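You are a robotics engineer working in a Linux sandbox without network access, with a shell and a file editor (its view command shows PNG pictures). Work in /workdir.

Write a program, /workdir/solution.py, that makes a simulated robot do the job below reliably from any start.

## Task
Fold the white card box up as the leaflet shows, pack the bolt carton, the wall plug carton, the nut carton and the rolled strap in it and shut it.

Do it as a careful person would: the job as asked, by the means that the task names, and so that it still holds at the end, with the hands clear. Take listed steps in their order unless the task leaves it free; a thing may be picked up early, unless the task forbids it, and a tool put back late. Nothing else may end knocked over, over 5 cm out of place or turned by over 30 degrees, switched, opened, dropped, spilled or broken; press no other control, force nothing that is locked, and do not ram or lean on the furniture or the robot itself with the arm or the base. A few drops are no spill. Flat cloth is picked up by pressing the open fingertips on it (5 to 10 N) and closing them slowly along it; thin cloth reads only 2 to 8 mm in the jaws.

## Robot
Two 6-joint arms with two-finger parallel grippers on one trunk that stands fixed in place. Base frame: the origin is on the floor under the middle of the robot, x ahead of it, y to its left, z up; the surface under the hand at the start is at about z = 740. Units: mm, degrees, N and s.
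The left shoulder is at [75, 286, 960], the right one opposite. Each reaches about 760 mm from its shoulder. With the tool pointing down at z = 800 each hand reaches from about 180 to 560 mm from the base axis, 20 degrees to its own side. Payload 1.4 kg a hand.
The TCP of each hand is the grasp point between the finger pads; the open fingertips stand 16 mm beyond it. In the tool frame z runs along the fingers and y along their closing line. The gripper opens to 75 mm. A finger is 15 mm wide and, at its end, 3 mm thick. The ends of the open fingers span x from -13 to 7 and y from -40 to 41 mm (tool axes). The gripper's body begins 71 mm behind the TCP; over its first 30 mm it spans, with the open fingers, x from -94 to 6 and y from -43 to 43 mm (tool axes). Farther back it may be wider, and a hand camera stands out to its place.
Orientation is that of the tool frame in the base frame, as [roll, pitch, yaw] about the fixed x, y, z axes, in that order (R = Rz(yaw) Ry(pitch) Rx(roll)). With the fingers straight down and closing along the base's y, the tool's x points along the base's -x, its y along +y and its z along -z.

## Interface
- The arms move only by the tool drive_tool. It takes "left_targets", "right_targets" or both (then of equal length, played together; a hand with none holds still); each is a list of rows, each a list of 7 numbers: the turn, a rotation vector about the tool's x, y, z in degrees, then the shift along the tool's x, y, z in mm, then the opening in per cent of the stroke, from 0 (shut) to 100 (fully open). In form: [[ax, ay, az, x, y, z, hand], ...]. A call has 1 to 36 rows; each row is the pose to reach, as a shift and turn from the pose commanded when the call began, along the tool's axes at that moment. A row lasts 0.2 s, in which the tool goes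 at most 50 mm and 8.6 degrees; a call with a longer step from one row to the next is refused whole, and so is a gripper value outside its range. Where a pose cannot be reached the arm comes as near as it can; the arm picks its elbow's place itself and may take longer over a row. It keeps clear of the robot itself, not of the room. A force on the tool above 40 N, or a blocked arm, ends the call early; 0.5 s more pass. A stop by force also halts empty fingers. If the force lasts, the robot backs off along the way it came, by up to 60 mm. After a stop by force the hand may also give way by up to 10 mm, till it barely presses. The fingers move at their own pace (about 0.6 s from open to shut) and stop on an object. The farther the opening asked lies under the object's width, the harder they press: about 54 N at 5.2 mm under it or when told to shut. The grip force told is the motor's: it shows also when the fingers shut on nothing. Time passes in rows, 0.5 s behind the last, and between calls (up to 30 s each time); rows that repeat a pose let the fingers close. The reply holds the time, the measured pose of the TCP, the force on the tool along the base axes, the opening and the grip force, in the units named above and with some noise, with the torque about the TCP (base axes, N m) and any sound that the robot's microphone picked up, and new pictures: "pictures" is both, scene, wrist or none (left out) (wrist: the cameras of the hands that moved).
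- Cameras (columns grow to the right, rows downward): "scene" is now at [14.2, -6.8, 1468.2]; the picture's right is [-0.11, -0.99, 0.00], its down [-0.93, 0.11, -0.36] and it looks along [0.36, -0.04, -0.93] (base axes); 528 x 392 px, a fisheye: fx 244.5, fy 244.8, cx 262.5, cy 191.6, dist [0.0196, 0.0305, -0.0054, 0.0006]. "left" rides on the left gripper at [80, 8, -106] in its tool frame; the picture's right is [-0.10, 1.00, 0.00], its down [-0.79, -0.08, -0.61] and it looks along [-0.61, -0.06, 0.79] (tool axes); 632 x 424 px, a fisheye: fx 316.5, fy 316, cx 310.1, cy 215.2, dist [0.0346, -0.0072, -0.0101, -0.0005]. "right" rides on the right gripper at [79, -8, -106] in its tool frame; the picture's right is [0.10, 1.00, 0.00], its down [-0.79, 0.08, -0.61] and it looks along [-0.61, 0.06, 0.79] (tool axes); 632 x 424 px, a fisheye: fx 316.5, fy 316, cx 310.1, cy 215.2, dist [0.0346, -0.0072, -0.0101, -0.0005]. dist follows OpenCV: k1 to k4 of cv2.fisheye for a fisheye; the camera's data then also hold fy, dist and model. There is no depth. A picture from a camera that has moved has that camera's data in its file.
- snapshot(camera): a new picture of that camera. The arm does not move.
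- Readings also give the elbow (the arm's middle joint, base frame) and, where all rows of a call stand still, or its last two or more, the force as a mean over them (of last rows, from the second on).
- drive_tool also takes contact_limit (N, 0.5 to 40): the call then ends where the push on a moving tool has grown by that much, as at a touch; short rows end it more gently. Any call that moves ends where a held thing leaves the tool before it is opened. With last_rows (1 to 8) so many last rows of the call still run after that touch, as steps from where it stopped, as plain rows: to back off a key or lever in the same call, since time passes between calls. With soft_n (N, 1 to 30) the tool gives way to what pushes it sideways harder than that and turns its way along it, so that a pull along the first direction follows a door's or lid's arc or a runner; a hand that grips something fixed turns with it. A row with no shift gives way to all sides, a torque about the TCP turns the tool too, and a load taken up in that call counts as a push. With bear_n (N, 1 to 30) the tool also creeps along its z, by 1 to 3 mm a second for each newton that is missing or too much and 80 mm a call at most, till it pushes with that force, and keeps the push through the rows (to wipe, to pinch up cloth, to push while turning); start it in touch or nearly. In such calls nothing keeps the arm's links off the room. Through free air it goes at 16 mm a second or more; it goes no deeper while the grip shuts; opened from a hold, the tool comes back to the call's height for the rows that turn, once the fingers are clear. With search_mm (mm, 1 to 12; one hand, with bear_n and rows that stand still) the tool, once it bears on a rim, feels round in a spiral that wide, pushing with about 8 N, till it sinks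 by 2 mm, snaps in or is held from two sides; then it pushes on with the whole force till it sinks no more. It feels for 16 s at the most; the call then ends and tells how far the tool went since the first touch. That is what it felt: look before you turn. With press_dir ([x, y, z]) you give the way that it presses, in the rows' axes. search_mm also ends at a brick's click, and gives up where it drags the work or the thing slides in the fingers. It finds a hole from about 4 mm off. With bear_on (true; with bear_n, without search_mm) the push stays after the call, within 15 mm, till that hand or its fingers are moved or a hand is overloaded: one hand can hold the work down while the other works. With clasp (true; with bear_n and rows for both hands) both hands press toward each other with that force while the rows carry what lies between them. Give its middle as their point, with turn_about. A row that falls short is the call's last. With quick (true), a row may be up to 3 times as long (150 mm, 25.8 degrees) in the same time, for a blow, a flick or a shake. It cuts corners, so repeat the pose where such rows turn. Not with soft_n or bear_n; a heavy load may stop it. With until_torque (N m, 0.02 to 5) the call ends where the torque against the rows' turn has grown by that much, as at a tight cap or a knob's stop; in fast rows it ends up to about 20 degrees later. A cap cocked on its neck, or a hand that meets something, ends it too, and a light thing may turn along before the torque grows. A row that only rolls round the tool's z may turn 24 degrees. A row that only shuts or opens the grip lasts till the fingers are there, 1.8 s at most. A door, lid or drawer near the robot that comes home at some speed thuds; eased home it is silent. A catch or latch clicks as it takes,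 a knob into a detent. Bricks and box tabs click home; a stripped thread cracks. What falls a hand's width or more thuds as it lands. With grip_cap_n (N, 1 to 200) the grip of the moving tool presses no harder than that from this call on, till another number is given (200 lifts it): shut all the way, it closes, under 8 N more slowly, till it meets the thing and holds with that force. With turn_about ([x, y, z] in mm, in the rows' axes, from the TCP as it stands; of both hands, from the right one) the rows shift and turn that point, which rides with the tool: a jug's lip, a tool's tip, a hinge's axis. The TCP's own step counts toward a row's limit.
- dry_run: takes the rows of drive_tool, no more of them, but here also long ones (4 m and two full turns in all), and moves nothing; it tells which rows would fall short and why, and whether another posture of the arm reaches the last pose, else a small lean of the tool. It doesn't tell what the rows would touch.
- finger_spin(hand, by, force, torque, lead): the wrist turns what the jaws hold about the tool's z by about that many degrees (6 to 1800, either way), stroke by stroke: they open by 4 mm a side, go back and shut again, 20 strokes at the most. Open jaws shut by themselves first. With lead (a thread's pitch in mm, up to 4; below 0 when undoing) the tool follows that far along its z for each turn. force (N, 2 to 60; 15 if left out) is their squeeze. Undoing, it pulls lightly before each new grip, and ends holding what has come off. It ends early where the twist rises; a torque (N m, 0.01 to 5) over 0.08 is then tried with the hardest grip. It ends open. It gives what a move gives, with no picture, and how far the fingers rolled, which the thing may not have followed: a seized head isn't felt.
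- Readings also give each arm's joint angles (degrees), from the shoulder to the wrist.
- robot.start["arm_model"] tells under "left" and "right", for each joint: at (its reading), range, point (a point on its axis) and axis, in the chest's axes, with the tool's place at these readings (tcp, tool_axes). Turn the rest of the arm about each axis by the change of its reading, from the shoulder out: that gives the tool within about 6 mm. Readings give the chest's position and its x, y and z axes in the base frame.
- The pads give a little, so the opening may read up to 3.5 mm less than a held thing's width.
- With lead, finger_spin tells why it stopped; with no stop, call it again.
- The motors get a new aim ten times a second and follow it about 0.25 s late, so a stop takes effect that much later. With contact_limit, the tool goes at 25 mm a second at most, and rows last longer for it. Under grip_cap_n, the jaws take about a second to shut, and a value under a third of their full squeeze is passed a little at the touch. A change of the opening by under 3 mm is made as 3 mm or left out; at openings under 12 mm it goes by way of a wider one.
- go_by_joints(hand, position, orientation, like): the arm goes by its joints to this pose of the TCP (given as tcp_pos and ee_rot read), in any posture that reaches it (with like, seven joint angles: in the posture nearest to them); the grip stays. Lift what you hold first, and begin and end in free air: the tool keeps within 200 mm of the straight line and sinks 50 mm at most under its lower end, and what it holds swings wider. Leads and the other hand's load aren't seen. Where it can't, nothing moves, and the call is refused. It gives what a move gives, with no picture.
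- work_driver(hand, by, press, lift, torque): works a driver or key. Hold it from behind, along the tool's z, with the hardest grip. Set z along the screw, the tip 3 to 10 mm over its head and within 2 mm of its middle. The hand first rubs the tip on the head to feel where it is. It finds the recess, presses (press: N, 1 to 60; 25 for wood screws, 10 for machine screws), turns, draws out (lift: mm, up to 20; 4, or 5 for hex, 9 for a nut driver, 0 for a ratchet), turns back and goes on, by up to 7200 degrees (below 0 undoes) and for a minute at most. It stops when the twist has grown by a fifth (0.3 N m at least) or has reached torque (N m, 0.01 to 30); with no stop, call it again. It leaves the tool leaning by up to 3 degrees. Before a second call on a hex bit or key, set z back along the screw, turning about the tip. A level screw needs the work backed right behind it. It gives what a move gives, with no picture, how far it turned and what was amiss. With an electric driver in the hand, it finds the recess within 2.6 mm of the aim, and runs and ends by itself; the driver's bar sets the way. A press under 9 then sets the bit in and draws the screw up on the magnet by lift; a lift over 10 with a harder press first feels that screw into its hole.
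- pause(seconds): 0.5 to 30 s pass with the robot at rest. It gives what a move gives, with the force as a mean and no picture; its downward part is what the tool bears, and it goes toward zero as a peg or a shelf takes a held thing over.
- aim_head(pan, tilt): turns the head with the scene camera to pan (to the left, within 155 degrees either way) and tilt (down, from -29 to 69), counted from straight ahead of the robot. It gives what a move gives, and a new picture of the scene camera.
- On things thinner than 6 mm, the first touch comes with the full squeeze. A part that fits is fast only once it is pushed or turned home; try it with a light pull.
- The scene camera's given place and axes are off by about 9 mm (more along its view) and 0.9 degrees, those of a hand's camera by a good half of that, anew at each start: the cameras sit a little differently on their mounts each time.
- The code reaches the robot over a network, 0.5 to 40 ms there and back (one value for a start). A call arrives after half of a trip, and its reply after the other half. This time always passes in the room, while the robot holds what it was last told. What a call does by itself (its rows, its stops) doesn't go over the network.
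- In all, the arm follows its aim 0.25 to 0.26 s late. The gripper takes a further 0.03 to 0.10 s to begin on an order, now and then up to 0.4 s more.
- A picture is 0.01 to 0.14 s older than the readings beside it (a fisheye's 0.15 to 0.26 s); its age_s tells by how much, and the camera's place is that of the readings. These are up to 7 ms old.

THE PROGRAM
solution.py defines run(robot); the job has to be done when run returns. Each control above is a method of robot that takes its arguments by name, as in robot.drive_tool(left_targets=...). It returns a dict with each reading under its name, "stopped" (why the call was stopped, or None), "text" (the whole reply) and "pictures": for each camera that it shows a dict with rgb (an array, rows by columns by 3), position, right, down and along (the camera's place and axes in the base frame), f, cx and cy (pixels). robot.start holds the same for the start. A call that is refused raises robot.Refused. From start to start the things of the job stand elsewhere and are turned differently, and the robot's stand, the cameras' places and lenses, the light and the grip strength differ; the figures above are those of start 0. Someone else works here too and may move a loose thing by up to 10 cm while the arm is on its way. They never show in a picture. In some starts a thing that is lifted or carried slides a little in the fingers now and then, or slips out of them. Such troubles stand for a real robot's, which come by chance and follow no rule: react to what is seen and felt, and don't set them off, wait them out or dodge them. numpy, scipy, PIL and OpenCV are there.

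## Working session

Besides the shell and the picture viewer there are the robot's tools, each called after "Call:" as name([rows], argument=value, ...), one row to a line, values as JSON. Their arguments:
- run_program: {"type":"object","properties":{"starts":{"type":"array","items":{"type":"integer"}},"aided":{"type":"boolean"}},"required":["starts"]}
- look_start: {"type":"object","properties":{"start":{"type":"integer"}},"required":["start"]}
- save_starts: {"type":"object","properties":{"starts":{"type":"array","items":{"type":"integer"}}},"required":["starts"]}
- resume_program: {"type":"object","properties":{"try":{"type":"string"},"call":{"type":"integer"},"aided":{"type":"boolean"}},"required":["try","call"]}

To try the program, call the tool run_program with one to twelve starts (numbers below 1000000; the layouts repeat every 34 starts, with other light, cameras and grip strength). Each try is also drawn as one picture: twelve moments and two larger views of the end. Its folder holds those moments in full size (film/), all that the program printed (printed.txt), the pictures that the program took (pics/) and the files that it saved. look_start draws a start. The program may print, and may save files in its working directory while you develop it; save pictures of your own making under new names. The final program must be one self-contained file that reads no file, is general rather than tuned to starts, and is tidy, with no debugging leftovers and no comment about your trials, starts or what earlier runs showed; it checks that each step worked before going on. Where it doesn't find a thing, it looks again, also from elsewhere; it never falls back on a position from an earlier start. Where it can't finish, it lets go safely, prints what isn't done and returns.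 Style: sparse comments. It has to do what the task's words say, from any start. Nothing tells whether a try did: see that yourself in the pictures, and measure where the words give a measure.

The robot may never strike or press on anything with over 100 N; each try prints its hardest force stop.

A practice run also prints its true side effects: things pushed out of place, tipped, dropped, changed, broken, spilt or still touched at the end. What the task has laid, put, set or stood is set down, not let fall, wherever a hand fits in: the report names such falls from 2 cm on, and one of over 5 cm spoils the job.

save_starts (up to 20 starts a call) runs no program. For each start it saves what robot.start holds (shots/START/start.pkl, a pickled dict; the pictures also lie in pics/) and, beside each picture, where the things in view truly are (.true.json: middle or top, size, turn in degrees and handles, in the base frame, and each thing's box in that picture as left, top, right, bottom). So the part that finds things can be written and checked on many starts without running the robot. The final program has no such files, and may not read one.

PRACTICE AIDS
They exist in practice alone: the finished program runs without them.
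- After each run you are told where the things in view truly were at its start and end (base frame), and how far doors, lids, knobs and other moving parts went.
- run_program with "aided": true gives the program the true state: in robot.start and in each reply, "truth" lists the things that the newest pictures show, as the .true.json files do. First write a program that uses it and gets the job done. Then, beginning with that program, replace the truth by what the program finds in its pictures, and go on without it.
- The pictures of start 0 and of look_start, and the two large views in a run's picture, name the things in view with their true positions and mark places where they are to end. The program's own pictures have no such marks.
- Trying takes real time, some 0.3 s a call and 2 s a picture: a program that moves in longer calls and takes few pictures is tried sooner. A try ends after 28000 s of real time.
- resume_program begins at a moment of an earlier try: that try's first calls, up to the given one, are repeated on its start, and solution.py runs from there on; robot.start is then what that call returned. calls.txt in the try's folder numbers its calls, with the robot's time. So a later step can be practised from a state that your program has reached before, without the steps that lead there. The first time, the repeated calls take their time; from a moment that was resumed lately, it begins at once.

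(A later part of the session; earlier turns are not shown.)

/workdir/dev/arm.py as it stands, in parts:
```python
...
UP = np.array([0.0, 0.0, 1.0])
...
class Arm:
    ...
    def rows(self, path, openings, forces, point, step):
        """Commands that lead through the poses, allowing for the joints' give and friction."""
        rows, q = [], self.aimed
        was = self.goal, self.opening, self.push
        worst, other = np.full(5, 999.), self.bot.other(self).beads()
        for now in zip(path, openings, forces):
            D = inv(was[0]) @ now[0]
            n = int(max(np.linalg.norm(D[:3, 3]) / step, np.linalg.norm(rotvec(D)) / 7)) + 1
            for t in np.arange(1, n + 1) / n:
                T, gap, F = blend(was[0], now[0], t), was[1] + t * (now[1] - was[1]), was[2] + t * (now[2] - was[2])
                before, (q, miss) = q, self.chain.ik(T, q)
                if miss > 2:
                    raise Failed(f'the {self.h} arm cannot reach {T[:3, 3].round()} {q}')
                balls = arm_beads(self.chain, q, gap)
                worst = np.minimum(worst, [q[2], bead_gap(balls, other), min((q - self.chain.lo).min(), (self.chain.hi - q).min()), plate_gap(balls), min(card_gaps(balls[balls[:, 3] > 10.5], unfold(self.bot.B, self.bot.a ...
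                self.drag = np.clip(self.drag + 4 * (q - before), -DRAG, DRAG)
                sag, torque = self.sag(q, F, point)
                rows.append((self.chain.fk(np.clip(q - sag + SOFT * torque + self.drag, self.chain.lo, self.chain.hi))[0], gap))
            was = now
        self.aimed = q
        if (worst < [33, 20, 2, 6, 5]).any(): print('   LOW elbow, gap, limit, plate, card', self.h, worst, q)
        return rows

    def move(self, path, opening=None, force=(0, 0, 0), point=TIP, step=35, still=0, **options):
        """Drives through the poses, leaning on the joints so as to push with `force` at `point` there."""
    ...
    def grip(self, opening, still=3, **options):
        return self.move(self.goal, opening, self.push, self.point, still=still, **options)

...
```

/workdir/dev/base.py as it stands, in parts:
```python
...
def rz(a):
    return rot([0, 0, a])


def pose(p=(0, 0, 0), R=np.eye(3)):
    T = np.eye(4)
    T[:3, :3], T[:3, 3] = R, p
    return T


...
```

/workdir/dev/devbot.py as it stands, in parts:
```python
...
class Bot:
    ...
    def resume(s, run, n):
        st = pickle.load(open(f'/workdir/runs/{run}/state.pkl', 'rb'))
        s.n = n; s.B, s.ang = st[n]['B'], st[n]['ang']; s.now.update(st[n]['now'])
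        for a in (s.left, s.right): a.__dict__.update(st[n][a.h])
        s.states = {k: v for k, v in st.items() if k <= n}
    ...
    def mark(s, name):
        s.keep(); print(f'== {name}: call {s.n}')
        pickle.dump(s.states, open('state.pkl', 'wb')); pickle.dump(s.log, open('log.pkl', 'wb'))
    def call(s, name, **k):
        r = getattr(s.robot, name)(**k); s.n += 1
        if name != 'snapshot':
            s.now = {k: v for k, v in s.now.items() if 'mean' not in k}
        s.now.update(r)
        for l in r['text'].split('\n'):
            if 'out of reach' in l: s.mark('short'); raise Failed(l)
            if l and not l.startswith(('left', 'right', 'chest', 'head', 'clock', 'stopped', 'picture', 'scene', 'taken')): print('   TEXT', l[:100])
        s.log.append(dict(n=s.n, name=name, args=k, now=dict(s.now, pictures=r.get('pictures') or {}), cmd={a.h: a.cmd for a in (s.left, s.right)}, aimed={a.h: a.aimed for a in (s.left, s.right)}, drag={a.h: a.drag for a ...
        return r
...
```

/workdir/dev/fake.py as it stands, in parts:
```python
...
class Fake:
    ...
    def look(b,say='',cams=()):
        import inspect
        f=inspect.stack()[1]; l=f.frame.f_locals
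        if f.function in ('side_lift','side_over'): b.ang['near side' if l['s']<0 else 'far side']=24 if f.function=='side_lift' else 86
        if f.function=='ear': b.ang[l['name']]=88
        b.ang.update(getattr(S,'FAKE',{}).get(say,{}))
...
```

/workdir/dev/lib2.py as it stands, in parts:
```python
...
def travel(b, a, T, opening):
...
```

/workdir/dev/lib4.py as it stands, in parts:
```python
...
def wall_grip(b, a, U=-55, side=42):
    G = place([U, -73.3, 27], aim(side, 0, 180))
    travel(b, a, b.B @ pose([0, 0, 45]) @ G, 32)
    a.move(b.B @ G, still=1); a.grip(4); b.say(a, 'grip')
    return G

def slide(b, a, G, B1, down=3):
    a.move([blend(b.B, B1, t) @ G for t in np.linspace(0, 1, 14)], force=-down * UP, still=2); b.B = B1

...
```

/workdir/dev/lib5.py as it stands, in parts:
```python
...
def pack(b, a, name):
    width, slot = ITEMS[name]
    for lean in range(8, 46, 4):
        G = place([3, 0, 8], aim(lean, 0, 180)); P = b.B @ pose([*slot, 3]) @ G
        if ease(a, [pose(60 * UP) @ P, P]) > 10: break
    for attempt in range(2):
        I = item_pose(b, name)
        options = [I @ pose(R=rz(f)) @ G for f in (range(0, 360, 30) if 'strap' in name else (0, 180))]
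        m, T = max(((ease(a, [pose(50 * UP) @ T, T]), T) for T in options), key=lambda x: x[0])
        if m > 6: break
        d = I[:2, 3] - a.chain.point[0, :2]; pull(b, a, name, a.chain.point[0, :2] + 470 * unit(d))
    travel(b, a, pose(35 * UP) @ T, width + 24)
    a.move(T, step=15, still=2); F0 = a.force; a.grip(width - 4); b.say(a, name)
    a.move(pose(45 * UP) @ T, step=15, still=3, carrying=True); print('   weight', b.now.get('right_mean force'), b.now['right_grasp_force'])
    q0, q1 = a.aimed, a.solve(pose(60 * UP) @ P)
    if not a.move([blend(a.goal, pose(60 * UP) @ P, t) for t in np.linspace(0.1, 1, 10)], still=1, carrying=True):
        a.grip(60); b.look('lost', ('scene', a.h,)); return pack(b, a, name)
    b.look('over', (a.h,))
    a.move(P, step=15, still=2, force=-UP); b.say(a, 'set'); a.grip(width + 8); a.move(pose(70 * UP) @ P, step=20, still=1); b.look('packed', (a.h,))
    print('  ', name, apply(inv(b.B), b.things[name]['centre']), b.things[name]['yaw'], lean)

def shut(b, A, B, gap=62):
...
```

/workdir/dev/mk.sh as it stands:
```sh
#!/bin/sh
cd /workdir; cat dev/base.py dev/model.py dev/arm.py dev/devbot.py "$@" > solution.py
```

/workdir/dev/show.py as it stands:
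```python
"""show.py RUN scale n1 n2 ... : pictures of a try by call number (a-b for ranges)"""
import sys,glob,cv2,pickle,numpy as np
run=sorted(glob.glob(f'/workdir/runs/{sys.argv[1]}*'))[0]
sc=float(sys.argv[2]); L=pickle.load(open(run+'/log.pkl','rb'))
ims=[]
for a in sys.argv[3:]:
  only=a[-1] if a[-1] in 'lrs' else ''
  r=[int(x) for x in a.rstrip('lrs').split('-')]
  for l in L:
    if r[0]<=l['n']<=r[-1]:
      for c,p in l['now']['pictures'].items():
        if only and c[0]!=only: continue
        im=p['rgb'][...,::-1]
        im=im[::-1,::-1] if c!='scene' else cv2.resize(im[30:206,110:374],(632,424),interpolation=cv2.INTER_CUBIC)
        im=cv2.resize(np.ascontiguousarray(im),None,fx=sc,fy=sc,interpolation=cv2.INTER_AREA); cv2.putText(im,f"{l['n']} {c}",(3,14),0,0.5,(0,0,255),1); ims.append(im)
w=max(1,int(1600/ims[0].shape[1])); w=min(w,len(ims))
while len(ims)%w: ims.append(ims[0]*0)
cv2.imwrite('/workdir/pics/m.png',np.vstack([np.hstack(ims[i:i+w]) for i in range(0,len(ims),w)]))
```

Call:
resume_program(try="052_start0", call=313, aided=true)

```text
start 0: the program ran to its end; ended at 641 s after 37 calls; force stops 1, the hardest at 51 N; side effects: fittings box lid is still touched; picture: runs/053_start0/film.png
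truly, at the start (base frame, mm): white card box middle [452.0, 74.0, 741.0], turned -4.0 degrees; bolt carton middle [624.0, -226.0, 763.0], turned -79.0 degrees; white card box inside top [453.0, 76.0, 743.0], turned -4.0 degrees; wall plug carton middle [557.0, -260.0, 763.0], turned -79.0 degrees; nut carton middle [476.0, -225.0, 763.0], turned -79.0 degrees; rolled strap middle [431.0, -311.0, 763.0], turned -79.0 degrees; white card box left side middle [325.0, 84.0, 741.0], turned to 0.0 degrees (shut 90.0, open 0.0); white card box left front ear middle [318.0, -19.0, 741.0], turned to -0.0 degrees (shut 90.0, open 0.0); white card box left back ear middle [332.0, 186.0, 741.0], turned to 0.0 degrees (shut 90.0, open 0.0); wax tin middle [420.0, -415.0, 761.0], turned -90.0 degrees; white card box inner wall middle [441.0, -88.0, 741.0], turned to -0.0 degrees (shut 90.0, open 0.0); fittings board middle [522.0, -247.0, 746.0], turned -79.0 degrees; white card box wall top middle [443.0, -58.0, 741.0], turned to -0.0 degrees (shut 90.0, open 0.0); white card box front wall middle [445.0, -29.0, 741.0], turned to -0.0 degrees (shut 90.0, open 0.0); wax pad middle [380.0, -488.0, 750.0], turned -90.0 degrees; white card box back wall middle [460.0, 178.0, 741.0], turned to -0.0 degrees (shut 90.0, open 0.0)
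truly, at the end (base frame, mm): white card box middle [375.0, 125.0, 741.0], turned 24.0 degrees; bolt carton middle [415.0, 45.0, 758.0], turned 24.0 degrees; white card box inside top [374.0, 127.0, 743.0], turned 24.0 degrees; wall plug carton middle [313.0, 134.0, 754.0], turned -155.0 degrees; nut carton middle [477.0, -225.0, 763.0], turned -79.0 degrees; rolled strap middle [440.0, 132.0, 754.0], turned -6.0 degrees; white card box right back ear middle [410.0, 223.0, 769.0], turned to 88.3 degrees (shut 90.0, open 0.0); white card box lid middle [345.0, 190.0, 855.0], turned to 50.2 degrees (shut 90.0, open 0.0); white card box right lid wing middle [443.0, 213.0, 849.0], turned to 85.1 degrees (shut 90.0, open 0.0); white card box lid flap middle [366.0, 145.0, 924.0], turned to 54.8 degrees (shut 90.0, open 0.0); white card box back wall middle [338.0, 206.0, 765.0], turned to 63.5 degrees (shut 90.0, open 0.0); white card box right side middle [468.0, 167.0, 768.0], turned to 89.0 degrees (shut 90.0, open 0.0); white card box wall top middle [405.0, 58.0, 795.0], turned to 86.5 degrees (shut 90.0, open 0.0); white card box left back ear middle [278.0, 163.0, 769.0], turned to 88.2 degrees (shut 90.0, open 0.0); white card box inner wall middle [403.0, 62.0, 769.0], turned to 92.7 degrees (shut 90.0, open 0.0); white card box front wall middle [406.0, 55.0, 768.0], turned to 89.5 degrees (shut 90.0, open 0.0)
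truly, parts that move: white card box left side turns from 90 (shut) to 0 (open) degrees: 0 at the start, 0 to 89.1 on the way, 89 at the end; white card box left front ear turns from 90 (shut) to 0 (open) degrees: -0 at the start, -0 to 90.1 on the way, 89.6 at the end; white card box left back ear turns from 90 (shut) to 0 (open) degrees: 0 at the start, 0 to 90 on the way, 88.2 at the end; white card box inner wall turns from 90 (shut) to 0 (open) degrees: -0 at the start, -0 to 92.7 on the way, 92.7 at the end; white card box wall top turns from 90 (shut) to 0 (open) degrees: -0 at the start, -0 to 86.7 on the way, 86.5 at the end; white card box front wall turns from 90 (shut) to 0 (open) degrees: -0 at the start, -0 to 90.4 on the way, 89.5 at the end; white card box back wall turns from 90 (shut) to 0 (open) degrees: -0 at the start, -0 to 90.5 on the way, 63.5 at the end; white card box left lid wing turns from 90 (shut) to 0 (open) degrees: 84.1 at the start, 84 to 87.6 on the way, 84.2 at the end
e hardest at 51 N
   LOW elbow, gap, limit, plate, card left [108.  185.1  36.3  66.  -12. ] [-19.8  32.8 113.9  39.4  38.3  -7.8]
   TEXT stops so far: 1, the hardest at 51 N
  [319] look half 369 156 741 24 0 lid=38 back=73
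   TEXT stops so far: 1, the hardest at 51 N
   LOW elbow, gap, limit, plate, card left [114.8 123.   36.   66.   -4.9] [ -9.6  32.  119.   22.1  38.3   8.7]
   TEXT stops so far: 1, the hardest at 51 N
  [322] look back 373 128 741 25 0 fbe=90 lid=41 back=90 nbe=90
   TEXT stops so far: 1, the hardest at 51 N
  [325] look lid 373 125 741 24 0 lid=57 fw=87 nw=87
  [325] l  at [39.7 44.  76.7] want [44.7 42.7 78.2] F [-1.7  3.5  7.7] op 62.4 gap 118
  [325] r  at [ 28.9 -78.1  90.9] want [ 26.  -75.4  36. ] F [-0.3 -2.2  0.3] op 0.0 gap 118
== lid low: call 325
   TEXT stops so far: 1, the hardest at 51 N
  [327] look free 373 125 741 24 0 
  [327] l  at [39.8 44.  76.6] want [44.7 42.7 78.2] F [-2.   2.5  5.7] op 62.4 gap 167
   TEXT stops so far: 1, the hardest at 51 N
  [329] look near 373 125 741 24 0 
   TEXT stops so far: 1, the hardest at 51 N
  [331] look flap 373 125 741 24 0 
  [331] r  at [ -3.2 -70.8 166.7] want [ -0.  -68.4 117.3] F [-0.7 -0.8  0.9] op 0.0 gap 147
  [331] l  at [40.  43.8 76.2] want [44.7 42.7 78.2] F [-1.   0.7  5.7] op 62.4 gap 147
   TEXT stops so far: 1, the hardest at 51 N
  [333] look flap 373 125 741 24 0 
  [333] r  at [ -4.1 -58.1 143.6] want [ -0.  -59.5  92.4] F [0.4 0.  1.3] op 0.0 gap 125
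  [333] l  at [39.7 43.4 75.9] want [44.7 42.7 78.2] F [-1.3  1.7  4.8] op 62.4 gap 125
   TEXT stops so far: 1, the hardest at 51 N
  [335] look flap 373 125 741 24 0 lid=61
  [335] r  at [ -5.7 -61.7 120.5] want [ -0.  -66.7  63.5] F [0.3 0.4 2.1] op 0.0 gap 118
  [335] l  at [40.4 43.9 74.5] want [44.7 42.7 78.2] F [-1.   0.   2.3] op 62.2 gap 118
   TEXT stops so far: 1, the hardest at 51 N
  [337] look follow 373 125 741 24 0 lid=71
   TEXT stops so far: 1, the hardest at 51 N
  [339] look let go 373 125 741 24 0 
== tucked: call 339
   TEXT stops so far: 1, the hardest at 51 N
  [341] look pressed 373 125 741 24 0 lid=78
  [341] r  at [-10.6 -59.2  89.9] want [  0.  -43.5  57.5] F [-1.  -0.1  1.8] op 0.0 gap 112
   TEXT stops so far: 1, the hardest at 51 N
  [343] look left off 373 125 741 24 0 
   TEXT stops so far: 1, the hardest at 51 N
  [346] look right off 375 125 741 24 0 lid=50 fw=85 back=64 nw=84
   TEXT stops so far: 1, the hardest at 51 N
  [350] look later 375 125 741 24 0 
== end: call 350
```

```bash
cd /workdir; python3 - <<'E'
import pickle,numpy as np
np.set_printoptions(suppress=True,precision=1)
L=pickle.load(open('runs/053_start0/log.pkl','rb'))
for l in L[:5]:
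    t=l['now']['text'].split('\n')
    print(l['n'],l['name'],[k for k in l['args']],l['now']['right_tcp_pos'],l['now']['right_wrist_force'],'cmd before',l['cmd']['right'][:3,3],l['now']['stopped'],[x for x in t if not x.startswith(('left','right_','chest','head','clock'))])
E
```

```text
314 drive_tool ['right_targets'] [432.0, 27.1, 840.1] [0.4, 0.7, 1.4] cmd before [378.3  54.7 835.9] None ["right joints allow a turn about the tool's z of: [50.0, -180.0]", 'stops so far: 1, the hardest at 51 N']
315 drive_tool ['right_targets'] [425.7, 52.6, 843.8] [-2.5, -0.8, 0.6] cmd before [426.5  32.9 786.6] None ["right joints allow a turn about the tool's z of: [50.0, -180.0]", 'stops so far: 1, the hardest at 51 N']
316 drive_tool ['left_targets'] [426.1, 52.7, 843.9] [-0.9, -1.0, 0.6] cmd before [423.6  58.  789.6] None ['stops so far: 1, the hardest at 51 N']
317 drive_tool ['left_targets'] [426.1, 52.8, 843.9] [-0.9, -0.6, 0.1] cmd before [423.6  58.  789.6] None ['stops so far: 1, the hardest at 51 N']
318 drive_tool ['left_targets'] [426.2, 52.8, 843.9] [-1.4, -0.5, 0.9] cmd before [423.6  58.  789.6] None ['stops so far: 1, the hardest at 51 N']
```

```bash
cd /workdir; python3 - <<'E'
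s=open('dev/lib5.py').read()
s=s.replace("pose(60 * UP) @ P","pose(75 * UP) @ P").replace("a.move(pose(45 * UP) @ T, step=15, still=3","a.move(pose(55 * UP) @ T, step=15, still=3").replace("travel(b, a, pose(35 * UP) @ T, width + 24)","travel(b, a, pose(35 * UP) @ T, min(75, width + 30))")
open('dev/lib5.py','w').write(s)
s=open('dev/devbot.py').read()
s=s.replace("'scene', 'taken')","'scene', 'taken', 'stops')").replace("        s.now.update(r)\n","        if r.get('stops so far') != s.now.get('stops so far') and r.get('stops so far') and not r.get('stopped'): r['stopped'] = 'late'\n        s.now.update(r)\n")
open('dev/devbot.py','w').write(s)
s=open('dev/arm.py').read()
s=s.replace("[33, 20, 2, 6, 5]","[33, 20, 2, 6, -99]")
open('dev/arm.py','w').write(s)
E
cat > dev/exp23.py <<'E'
FAKE = {'lid': dict(lid=60)}
def run(robot):
    b = Bot(robot); L, Rt = b.left, b.right
    b.resume('051_start0', 289)
    b.things = pickle.load(open('/workdir/dev/layouts.pkl', 'rb'))[0]
    pack(b, Rt, 'nut carton'); b.mark('nut')
    pack(b, Rt, 'bolt carton'); b.mark('packed')
    G = wall_grip(b, Rt, -45, 36); slide(b, Rt, G, pose([410, 140, 740], rz(15)), 1); Rt.grip(24); Rt.move(pose(50 * UP) @ Rt.goal, still=1); b.look('placed', ('scene', 'right')); b.mark('placed')
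    shut(b, L, Rt); b.mark('end')
E
dev/mk.sh dev/lib2.py dev/lib3.py dev/lib4.py dev/lib5.py dev/exp23.py; python3 dev/fake.py
```

```text
   weight None 0.0
   nut carton [-139.1 -315.9   23. ] -79.0 24
== nut: call 297
   bolt carton [ 624. -226.  752.] -> [624.0, -226.0, 763.0] -79.0 want [ 526.  -238.9]
   weight None 0.0
   bolt carton [-107.5 -357.    23. ] -79.0 12
== packed: call 310
== placed: call 316
== lid low: call 324
== tucked: call 331
== end: call 335
```

Call:
resume_program(try="051_start0", call=289, aided=true)

```text
start 0: the program ran to its end; ended at 662 s after 71 calls; force stops 0; side effects: none; picture: runs/054_start0/film.png
truly, at the start (base frame, mm): white card box middle [452.0, 74.0, 741.0], turned -4.0 degrees; bolt carton middle [624.0, -226.0, 763.0], turned -79.0 degrees; white card box inside top [453.0, 76.0, 743.0], turned -4.0 degrees; wall plug carton middle [557.0, -260.0, 763.0], turned -79.0 degrees; nut carton middle [476.0, -225.0, 763.0], turned -79.0 degrees; rolled strap middle [431.0, -311.0, 763.0], turned -79.0 degrees; white card box left side middle [325.0, 84.0, 741.0], turned to 0.0 degrees (shut 90.0, open 0.0); white card box left front ear middle [318.0, -19.0, 741.0], turned to -0.0 degrees (shut 90.0, open 0.0); white card box left back ear middle [332.0, 186.0, 741.0], turned to 0.0 degrees (shut 90.0, open 0.0); wax tin middle [420.0, -415.0, 761.0], turned -90.0 degrees; white card box inner wall middle [441.0, -88.0, 741.0], turned to -0.0 degrees (shut 90.0, open 0.0); fittings board middle [522.0, -247.0, 746.0], turned -79.0 degrees; white card box wall top middle [443.0, -58.0, 741.0], turned to -0.0 degrees (shut 90.0, open 0.0); white card box front wall middle [445.0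, -29.0, 741.0], turned to -0.0 degrees (shut 90.0, open 0.0); wax pad middle [380.0, -488.0, 750.0], turned -90.0 degrees; white card box back wall middle [460.0, 178.0, 741.0], turned to -0.0 degrees (shut 90.0, open 0.0)
truly, at the end (base frame, mm): white card box middle [405.0, 143.0, 741.0], turned 18.0 degrees; white card box inside top [405.0, 145.0, 743.0], turned 18.0 degrees; white card box back wall middle [381.0, 217.0, 768.0], turned to 87.8 degrees (shut 90.0, open 0.0); white card box wall top middle [428.0, 73.0, 795.0], turned to 85.6 degrees (shut 90.0, open 0.0); white card box left back ear middle [314.0, 191.0, 768.0], turned to 89.5 degrees (shut 90.0, open 0.0); white card box lid middle [403.0, 150.0, 791.0], turned to 94.9 degrees (shut 90.0, open 0.0); white card box inner wall middle [427.0, 77.0, 769.0], turned to 93.6 degrees (shut 90.0, open 0.0); white card box front wall middle [429.0, 70.0, 768.0], turned to 89.5 degrees (shut 90.0, open 0.0); white card box lid flap middle [425.0, 81.0, 766.0], turned to 84.9 degrees (shut 90.0, open 0.0); white card box left front ear middle [359.0, 51.0, 768.0], turned to 89.6 degrees (shut 90.0, open 0.0); white card box left lid wing middle [311.0, 118.0, 771.0], turned to 88.1 degrees (shut 90.0, open 0.0); white card box left side middle [308.0, 112.0, 768.0], turned to 89.7 degrees (shut 90.0, open 0.0); white card box right side middle [502.0, 175.0, 768.0], turned to 89.7 degrees (shut 90.0, open 0.0); fittings box leaflet middle [728.0, 136.0, 883.0], turned -92.0 degrees; fittings board middle [522.0, -247.0, 746.0], turned -79.0 degrees
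truly, parts that move: white card box left side turns from 90 (shut) to 0 (open) degrees: 0 at the start, 0 to 89.7 on the way, 89.7 at the end; white card box left front ear turns from 90 (shut) to 0 (open) degrees: -0 at the start, -0 to 89.6 on the way, 89.6 at the end; white card box left back ear turns from 90 (shut) to 0 (open) degrees: 0 at the start, 0 to 100.3 on the way, 89.5 at the end; white card box inner wall turns from 90 (shut) to 0 (open) degrees: -0 at the start, -0 to 93.9 on the way, 93.6 at the end; white card box wall top turns from 90 (shut) to 0 (open) degrees: -0 at the start, -0 to 86.7 on the way, 85.6 at the end; white card box front wall turns from 90 (shut) to 0 (open) degrees: -0 at the start, -0 to 90.5 on the way, 89.5 at the end; white card box back wall turns from 90 (shut) to 0 (open) degrees: -0 at the start, -0 to 90.8 on the way, 87.8 at the end; white card box left lid wing turns from 90 (shut) to 0 (open) degrees: 84.1 at the start, 84 to 88.1 on the way, 88.1 at the end
 at [ -15.9 -406.8   35. ] want [ -15.3 -409.4   37.2] F [-4.2 -0.7 20.3] op 23.6 gap 509
  [302] r pulled at [ -93.3 -363.7   37.4] want [-102.2 -360.2   37.2] F [5.3 0.7 7.8] op 23.6 gap 509
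  [305] look pulled 397 111 741 37 0 
   bolt carton [ 625. -226.  752.] -> [536.0, -237.0, 763.0] -79.0 want [ 526. -239.]
  [308] r bolt carton at [ -99.3 -363.4   14.7] want [ -99.7 -364.3   20. ] F [-3.5 -0.4  0.9] op 35.8 gap 509
   weight [-0.13, 0.03, -2.76] 32.5
  [311] look over 397 111 741 37 0 
  [312] r set at [-28.4 -25.1   7.1] want [-25. -26.  11.] F [-0.5  0.1  1.7] op 35.8 gap 313
  [315] look packed 397 111 741 37 0 
   bolt carton [-29.  -21.9  14. ] 38.0 12
== packed: call 315
  [318] r grip at [-45.6 -73.8  22.5] want [-45.  -73.3  27. ] F [0.5 1.1 4.4] op 9.0 gap 347
  [323] look placed 404 144 741 17 0 
== placed: call 323
  [329] look half 402 150 741 16 0 lid=34 back=63
  [332] look back 402 150 741 17 0 lid=38 back=90 nbe=92 fbe=92
  [335] look lid 405 145 741 18 0 lid=58 nbe=100 fbe=100 nw=87 fw=87
  [335] l  at [-4.5 41.5 76.3] want [-0.6 39.9 78.2] F [-2.6  3.7  6.6] op 62.4 gap 125
  [335] r  at [  5.7 -81.9  35.3] want [ -2.6 -79.6  36. ] F [ 1.8 -7.5  2.3] op 0.0 gap 125
== lid low: call 335
  [337] look free 405 144 741 18 0 nbe=99 fbe=99
  [337] l  at [-4.2 42.2 76.2] want [-0.2 40.8 78.2] F [-2.4  2.9  6.8] op 62.4 gap 164
  [339] look near 405 144 741 18 0 
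  [341] look flap 405 144 741 18 0 flap=73 nbe=90 fbe=90
  [341] r  at [ -1.7 -66.7 113.6] want [ -0.  -68.7 115.7] F [ 0.6 -3.1  2.6] op 0.0 gap 109
  [341] l  at [-4.1 41.9 75.9] want [-0.2 40.8 78.2] F [-1.9  2.2  5.6] op 62.4 gap 109
  [343] look flap 405 144 741 18 0 flap=111 back=85 lid=71
  [343] r  at [ -1.9 -57.7  89.3] want [ -0.  -58.8  92.4] F [ 1.8 -6.1  2.4] op 0.0 gap 96
  [343] l  at [-4.3 43.5 72.2] want [-0.2 40.8 78.2] F [-2.8  3.7  3.7] op 62.0 gap 96
  [345] look flap 405 144 741 18 0 
  [345] r  at [ -3.6 -60.4  66.5] want [ -0.  -66.   63.6] F [ 0.4 -1.6  0.7] op 0.0 gap 98
  [345] l  at [-4.2 43.4 72.2] want [-0.2 40.8 78.2] F [-1.9  3.1  3.2] op 62.2 gap 98
  [347] look follow 405 144 741 18 0 lid=75
  [349] look let go 405 144 741 18 0 flap=93 lid=78
== tucked: call 349
  [351] look pressed 405 143 741 18 0 back=88 flap=85 lid=95
  [351] r  at [ -3.1 -40.2  53. ] want [  0.3 -42.5  57.5] F [-2.4 -3.3 12.3] op 0.0 gap 78
  [353] look left off 405 143 741 18 0 
  [356] look right off 405 143 741 18 0 
  [360] look later 405 143 741 18 0 
== end: call 360
```

```bash
cd /workdir; python3 dev/show.py 054 0.62 311 315 329 334-335 339 343 349 351 358-360
```

```text
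(no output)
```

View /workdir/pics/m.png

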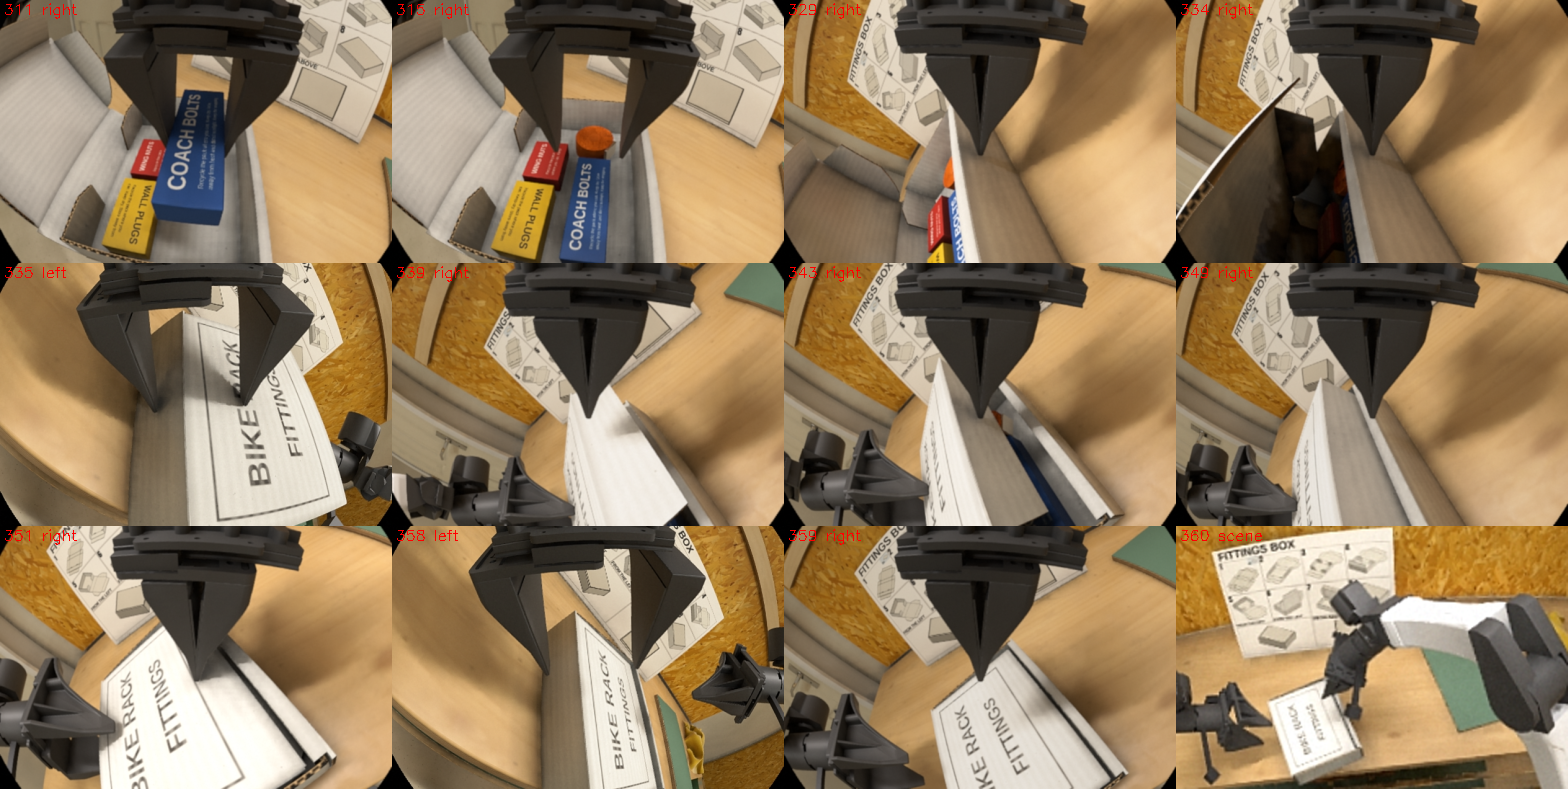

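```bash
cd /workdir; cat dev/sight.py dev/vt.py dev/t_v2.py
```

```text
NAMES = list(PANELS)
SLOTS = [np.array([(s * 38, -72), (s * 38, -67), (s * 74, -67), (s * 74, -72)][::s], float) for s in (1, -1)]
CORNER = np.array([-170, -200])


def label_map():
    """Which panel each square millimetre of the flat blank belongs to, -1 for none."""
    labels = np.full((530, 341), -1, np.int32)
    for k, name in enumerate(NAMES):
        cv2.fillPoly(labels, [np.int32((PANELS[name][3] - CORNER) * 16)], k, shift=4)
    return labels


LABELS = label_map()


def label_at(p):
    i = np.clip(np.nan_to_num(p[..., :2] - CORNER).round(), 0, [340, 529]).astype(int)
    return LABELS[i[..., 1], i[..., 0]]


def make_edges(length=16):
    """Short pieces of the blank's cut edges and creases."""
    rows = []
    for k, name in enumerate(NAMES):
        parent, at, axis, outline = PANELS[name]
        for ring in [outline] + SLOTS * (parent is None):
            for a, b in zip(ring, np.roll(ring, -1, 0)):
                size = np.linalg.norm(b - a)
                if size < 9:
                    continue
                t, n = (b - a) / size, int(np.ceil(size / length))
                out = np.array([t[1], -t[0]])
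                for s in (np.arange(n) + 0.5) / n:
                    p = a + t * (1.5 + s * (size - 3))
                    other = label_at(p + 1.6 * out) if ring is outline else -1
                    if other < 0 or NAMES[other] == parent:
                        rows.append([k, other >= 0, *p, CARD / 2, *(t * (size - 3) / n / 2), 0, *out, 0])
    rows = np.array(rows)
    return rows[:, 0].astype(int), rows[:, 1] > 0, rows[:, 2:5], rows[:, 5:8], rows[:, 8:]


EDGE_PANEL, EDGE_CREASE, EDGE_AT, EDGE_HALF, EDGE_OUT = make_edges()


def carried_by(name):
    return [name] + [n for k in NAMES if PANELS[k][0] == name for n in carried_by(k)]


EDGE_ON = {name: np.isin(EDGE_PANEL, [NAMES.index(n) for n in carried_by(name)]) for name in NAMES}


def first_card(eye, points, poses):
    """Distance from the eye to the first panel along the rays to the points."""
    rays = points - eye
    rays /= np.linalg.norm(rays, axis=1)[:, None]
    nearest = np.full(len(points), np.inf)
    for k, T in enumerate(poses):
        e, d = (eye - T[:3, 3]) @ T[:3, :3], rays @ T[:3, :3]
        t = (CARD / 2 - e[2]) / (d[:, 2] + 1e-9)
        hit = (t > 0) & (t < nearest) & (label_at(e + t[:, None] * d) == k)
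        nearest[hit] = t[hit]
    return nearest


class View(Camera):
    """A picture made ready for finding the card's edges in it."""

    def __init__(self, pic):
        super().__init__(pic)
        self.read = self.T
        self.grey = cv2.GaussianBlur(self.rgb[..., 2].astype(np.float32), (0, 0), 0.7) + 12

    def mask(self, balls):
        """Notes where the robot hides the view."""
        hidden = np.zeros(self.grey.shape, np.uint8)
        q = apply(inv(self.T), balls[:, :3])
        far = np.linalg.norm(q, axis=1)
        keep = (far > 1.1 * balls[:, 3]) & (q[:, 2] > 0.15 * far)
        for (u, v), r in zip(self.pixel(q[keep]), np.arcsin(balls[keep, 3] / far[keep]) * self.f[0]):
            cv2.circle(hidden, (int(u), int(v)), int(1.1 * r + 2), 1, -1)
        rgb = self.rgb.astype(int)
        dark = (rgb.max(2) < 0.42 * np.percentile(rgb.max(2), 92)) & (rgb[..., 0] < 1.3 * rgb[..., 2] + 6)
        dark = cv2.dilate(cv2.morphologyEx(dark.astype(np.uint8), cv2.MORPH_OPEN, np.ones((7, 7))), np.ones((5, 5)))
        near = cv2.dilate(hidden, np.ones((31, 31)))
        v, u = np.indices(hidden.shape)
        rim = np.hypot(u - self.c[0], v - self.c[1]) > RIM * self.f[0]
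        self.hidden = (hidden | (dark & near) | rim).astype(np.float32)

    def edges(self, frame, angles, among=None):
        """The pieces of edge that should show: index, place, pixel, half length and normal in pixels, and
        whether the card should be the brighter side."""
        poses = np.array(list(unfold(frame, angles).values()))
        i = np.arange(len(EDGE_AT)) if among is None else np.flatnonzero(among)
        bend = np.array([angles.get(n, 0) for n in NAMES])[EDGE_PANEL[i]]
        i = i[~EDGE_CREASE[i] | (bend > 40)]
        R, eye, crease = poses[EDGE_PANEL[i], :3, :3], self.T[:3, 3], EDGE_CREASE[i]
        p, half, out = (np.einsum('nij,nj->ni', R, x[i]) for x in (EDGE_AT, EDGE_HALF, EDGE_OUT))
        p += poses[EDGE_PANEL[i], :3, 3]
        sight = eye - p
        far = np.linalg.norm(sight, axis=1)
        across = np.cross(half, sight)
        across *= (np.sign((across * out).sum(1)) / (np.linalg.norm(across, axis=1) + 1e-9))[:, None]
        open_beyond = np.isinf(first_card(eye, p + across * (3 + far / 150)[:, None], poses))
        face = R[:, :, 2] * np.sign((R[:, :, 2] * sight).sum(1))[:, None]
        p = p + CARD / 2 * np.where(crease[:, None], across, face)
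        clear = first_card(eye, p, poses) > far - 5
        uv = self.project(p)
        t = self.project(p + half) - uv
        size = np.linalg.norm(t, axis=1)
        normal = t[:, ::-1] * [1, -1] / (size[:, None] + 1e-9)
        normal *= np.sign(((self.project(p + across) - uv) * normal).sum(1))[:, None]
        sure = open_beyond | ((out * sight).sum(1) > 0.25 * far)
        ok = clear & (open_beyond | ~crease) & (size > 0.8) & (self.sample(self.hidden, uv, 1) < 0.5)
        return [x[ok] for x in (i, p, uv, t, normal, sure)]

    @staticmethod
    def sample(image, uv, outside):
        return map_coordinates(image, [uv[..., 1], uv[..., 0]], order=1, cval=outside)

    def contrast(self, uv, t, normal, sure, reach):
        """Offsets along the normals and the step in brightness at each."""
        s = np.arange(-reach - 1, reach + 1.01, 0.5)
        q = uv[:, None, None] + s[:, None, None] * normal[:, None, None] + np.linspace(-1, 1, 7)[:, None] * t[:, None, None]
        level = self.sample(self.grey, q, 1).mean(2)
        step = (level[:, :-4] - level[:, 4:]) / np.maximum(level[:, :-4], level[:, 4:])
        hidden = self.sample(self.hidden, q[:, :, ::3], 1).max(2) > 0.1
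        return s[2:-2], np.where(sure[:, None], step, np.abs(step)) * ~(hidden[:, :-4] | hidden[:, 4:])


RIM = 1.09
FAINT = 0.045


class Belief:
    """Where the box is, how it is folded, and how far off the arms' readings and the cameras' mounts are."""

    def __init__(self):
        spreads = {'box': [1, 1, 1], 'bench': [3], 'head': [5, 5, 7, 0.7, 0.7, 0.7]}
        for h in HANDS:
            spreads.update({h + ' zero': [1, 1, 1, 1.8, 1.8, 2.5], h + ' slack': [1] * 6,
                            h + ' mount': [3, 3, 4, 0.4, 0.4, 0.4]})
        spreads.update({name: [0.3] for name in NAMES[1:]})
        ends = np.cumsum([len(s) for s in spreads.values()])
        self.index = {k: np.arange(e - len(s), e) for (k, s), e in zip(spreads.items(), ends)}
        self.x = np.zeros(ends[-1])
        self.P = np.diag(np.concatenate(list(spreads.values())) ** 2.0)
        self['bench'] = 740

    def __getitem__(self, key):
        x = self.x[self.index[key]]
        return x if len(x) > 1 else x[0]

    def __setitem__(self, key, value):
        self.x[self.index[key]] = value

    def spread(self, key):
        return np.sqrt(np.diag(self.P)[self.index[key]]).max()

    def reset(self, key, value, spread):
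        i = self.index[key]
        self.x[i], self.P[i], self.P[:, i] = value, 0, 0
        self.P[i, i] = np.square(spread)

    def loosen(self, key, spread):
        i = self.index[key]
        self.P[i, i] += np.square(spread)

    @property
    def frame(self):
        x, y, yaw = self['box']
        return pose([x, y, self['bench']], rz(yaw))

    @property
    def angles(self):
        return {name: self[name] for name in NAMES[1:]}

    def aim_view(self, view, arm):
        """Puts the view's camera where it is believed to be. Gives the motions that its unknowns stand for."""
        T, moves, key = view.read, [], 'head'
        if arm:
            key, q = arm.h + ' mount', arm.joints
            true, pts, axes = arm.chain.fk(q + self[arm.h + ' zero'] + self[arm.h + ' slack'])
            T = true @ inv(arm.chain.fk(q)[0]) @ T
            moves = [(i, p, a) for k in (' zero', ' slack') for i, p, a in zip(self.index[arm.h + k], pts, axes)]
        view.T = T = T @ pose(self[key][:3], rot(self[key][3:]))
        return moves + [(i, p, a) for i, p, a in zip(self.index[key], [None] * 3 + [T[:3, 3]] * 3, [*T[:3, :3].T] * 2)]

    def slopes(self, view, moves, i, p, normal):
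        """How far each piece of edge moves in the picture with each unknown."""
        uv = view.project(p)
        g = np.stack([((view.project(p + 0.1 * e) - uv) * normal).sum(1) * 10 for e in np.eye(3)], 1)

        def slope(at, axis):
            return g @ axis if at is None else np.radians((np.cross(axis, p - at) * g).sum(1))
        J = np.zeros((len(p), len(self.x)))
        for k, at, axis in moves:
            J[:, k] = -slope(at, axis)
        J[:, self.index['box']] = np.c_[g[:, :2], slope(self.frame[:3, 3], np.eye(3)[2])]
        J[:, self.index['bench']] = g[:, 2:]
        for name, T in list(unfold(self.frame, self.angles).items())[1:]:
            _, at, axis, _ = PANELS[name]
            J[:, self.index[name][0]] = EDGE_ON[name][i] * slope(apply(T, at), T[:3, :3] @ axis)
        return J

    def fit(self, views, rounds=(40, 25, 14, 8, 5, 3, 2.5), skip=()):
        """Fits the model's edges to the pictures. Gives the number of edges found and of those looked for."""
        x0, weight, P = self.x.copy(), np.linalg.inv(self.P), self.P
        among = ~np.any([EDGE_ON[n] for n in skip] + [EDGE_CREASE & False], 0)
        for widest in rounds:
            J, miss, noise, looked = [], [], [], 0
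            for view, arm in views:
                moves = self.aim_view(view, arm)
                i, p, uv, t, normal, sure = view.edges(self.frame, self.angles, among)
                slopes = self.slopes(view, moves, i, p, normal)
                reach = np.clip(2.5 * np.sqrt(((slopes @ self.P) * slopes).sum(1)), 2.5, widest)
                s, step = view.contrast(uv, t, normal, sure, np.ceil(widest))
                peak = (step >= np.roll(step, 1, 1)) & (step >= np.roll(step, -1, 1)) & (step > FAINT)
                peak[:, [0, -1]] = False
                k = (peak * np.sqrt(np.clip(step, 0, 0.5)) * np.maximum(0, 1 - (s / reach[:, None]) ** 2 * 0.6)
                     * (np.abs(s) <= reach[:, None])).argmax(1)
                n = np.flatnonzero(k > 0)
                a, b, c = (step[n, k[n] + d] for d in (-1, 0, 1))
                J.append(slopes[n])
                miss.append(s[k[n]] + 0.25 * (a - c) / (a - 2 * b + c - 1e-9))
                noise.append(np.hypot(np.maximum(0.5, reach[n] / 5), 150 / np.linalg.norm(p[n] - view.T[:3, 3], axis=1))
                             * np.clip(0.15 / b, 1, 2))
                looked += sure.sum()
            J, miss, noise = np.vstack(J), np.concatenate(miss), np.concatenate(noise)
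            dx = np.zeros(len(x0))
            for soft in (16, 4, 1.5, 1, 1):
                w = 1 / (noise ** 2 + (miss - J @ dx) ** 2 / soft)
                P = np.linalg.inv(weight + (J.T * w) @ J)
                dx = P @ (J.T @ (w * miss) - weight @ (self.x - x0))
            self.x = self.x + dx
        for view, arm in views:
            self.aim_view(view, arm)
        self.P = (P + P.T) / 2
        return int((np.abs(miss - J @ dx) < 1.5 * noise).sum()), int(looked)

    def scan(self, views, name, angles, slack=1.5):
        """How well the pictures show the panel at each of the angles."""
        scores = np.zeros(len(angles))
        for view, _ in views:
            for k, angle in enumerate(angles):
                i, _, uv, t, normal, sure = view.edges(self.frame, {**self.angles, name: angle}, EDGE_ON[name] & ~EDGE_CREASE)
                step = np.clip(view.contrast(uv, t, normal, sure, slack)[1].max(1), 0, 0.2) / 0.2
                scores[k] += ((step - np.where(sure, 0.35, 0.15)) * np.minimum(np.linalg.norm(t, axis=1) / 6, 1)).sum()
        return scores
"""offline vision tests"""
import sys,pickle,glob,time,numpy as np
src=''.join(open(f'/workdir/dev/{f}.py').read() for f in ('base','model','arm','sight'))
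exec(src)
np.set_printoptions(suppress=True,linewidth=190,precision=1)
SHORT = {'left side': 'near side', 'right side': 'far side', 'left front ear': 'near front ear', 'right front ear': 'far front ear', 'left back ear': 'near back ear', 'right back ear': 'far back ear', 'front wall': 'wall', 'wall top': 'top', 'inner wall': 'inner', 'back wall': 'back', 'lid': 'lid', 'lid flap': 'flap', 'left lid wing': 'near wing', 'right lid wing': 'far wing'}
class B0: pass
def setup(start=0):
    b=B0(); b.now=pickle.load(open(f'/workdir/shots/{start}/start.pkl','rb')); b.left,b.right=Arm(b,'left'),Arm(b,'right'); return b
def truth(now):
    ang={SHORT[t['name'][15:]]:t['now'] for t in now.get('truth',[]) if 'now' in t and t['name'][15:] in SHORT}
    box=[t for t in now.get('truth',[]) if t['name']=='white card box']
    return (box[0]['centre'][:2]+[box[0]['yaw']] if box else None),ang
def make_view(b,bel,cam,pic):
    v=View(pic); arm=None if cam=='scene' else getattr(b,cam)
    bel.aim_view(v,arm); balls=[]
    for a in (b.left,b.right):
        s=arm_beads(a.chain,a.joints+bel[a.h+' zero']+bel[a.h+' slack']*(a is arm),b.now[a.h+'_opening'])
        if a is arm: s=s[np.linalg.norm(s[:,:3]-v.T[:3,3],axis=1)>60]
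        else: s[:,3]+=4
        balls.append(s)
    v.mask(np.vstack(balls)); return v,arm
def draw(v,bel,K=1.0,flip=True):
    im=v.rgb[...,::-1].copy(); im[v.hidden>0]=im[v.hidden>0]*[1,0.7,1]
    im=cv2.resize(im,None,fx=K,fy=K,interpolation=cv2.INTER_AREA if K<1 else cv2.INTER_CUBIC)
    i,p,uv,t,n,sure=v.edges(bel.frame,bel.angles); s,st=v.contrast(uv,t,n,sure,1.5)
    for a,d,su,g in zip(uv,t,sure,st.max(1)):
        col=((0,200,0) if su else (255,160,0)) if g>FAINT else ((0,0,255) if su else (0,160,255))
        cv2.line(im,tuple(np.int32(((a-d*.6+.5)*K-.5)*16)),tuple(np.int32(((a+d*.6+.5)*K-.5)*16)),col,1,cv2.LINE_AA,4)
    return np.ascontiguousarray(im[::-1,::-1]) if flip else im
def montage(ims,w=3):
    H,W=max(i.shape[0] for i in ims),max(i.shape[1] for i in ims)
    ims=[np.pad(i,((0,H-i.shape[0]),(0,W-i.shape[1]),(0,0))) for i in ims]; w=min(w,len(ims))
    while len(ims)%w: ims.append(ims[0]*0)
    cv2.imwrite('/workdir/pics/m.png',np.vstack([np.hstack(ims[i:i+w]) for i in range(0,len(ims),w)]))
exec(open('/workdir/dev/vt.py').read())
DQ = {'left': np.array([-0.66, -0.3, 0.79, 0.38, 0.57, -0.74]), 'right': np.array([0.34, -0.22, 0.41, -0.55, 1.15, -1.62])}
b=setup(0); ims=[]; ang={}
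for l in pickle.load(open('runs/021_start0/log.pkl','rb')):
    p=l['now']['pictures']
    box,a=truth(l['now']); ang.update(a)
    if 'left' in p:
        b.now=l['now']; bel=Belief(); bel.reset('box',box,[.3,.3,.3]); bel.reset('bench',740,0.1)
        for h in HANDS: bel.reset(h+' zero',DQ[h],0.01); bel.reset(h+' mount',0,0.01)
        for k,x in ang.items(): bel.reset(k,x,0.5)
        bel.reset('left slack',0,[.5,.7,.7,2,2,2])
        v=make_view(b,bel,'left',p['left']); r=bel.fit([v]); r=bel.fit([v],(5,3,2.5))
        L=b.left; q=L.joints; P=np.array([0,0,16.])
        T0=L.chain.fk(q+DQ['left'])[0]; T1=L.chain.fk(q+DQ['left']+bel['left slack'])[0]
        print(l['n'],r,'q',q,'F',np.array(b.now['left_wrist_force']),'slack',bel['left slack'],'tip d',apply(T1,P)-apply(T0,P),'rot',rotvec(T1@inv(T0)))
        if l['n'] in (31,44,71,93,95,103): ims.append(draw(v[0],bel,0.8))
montage(ims)
```

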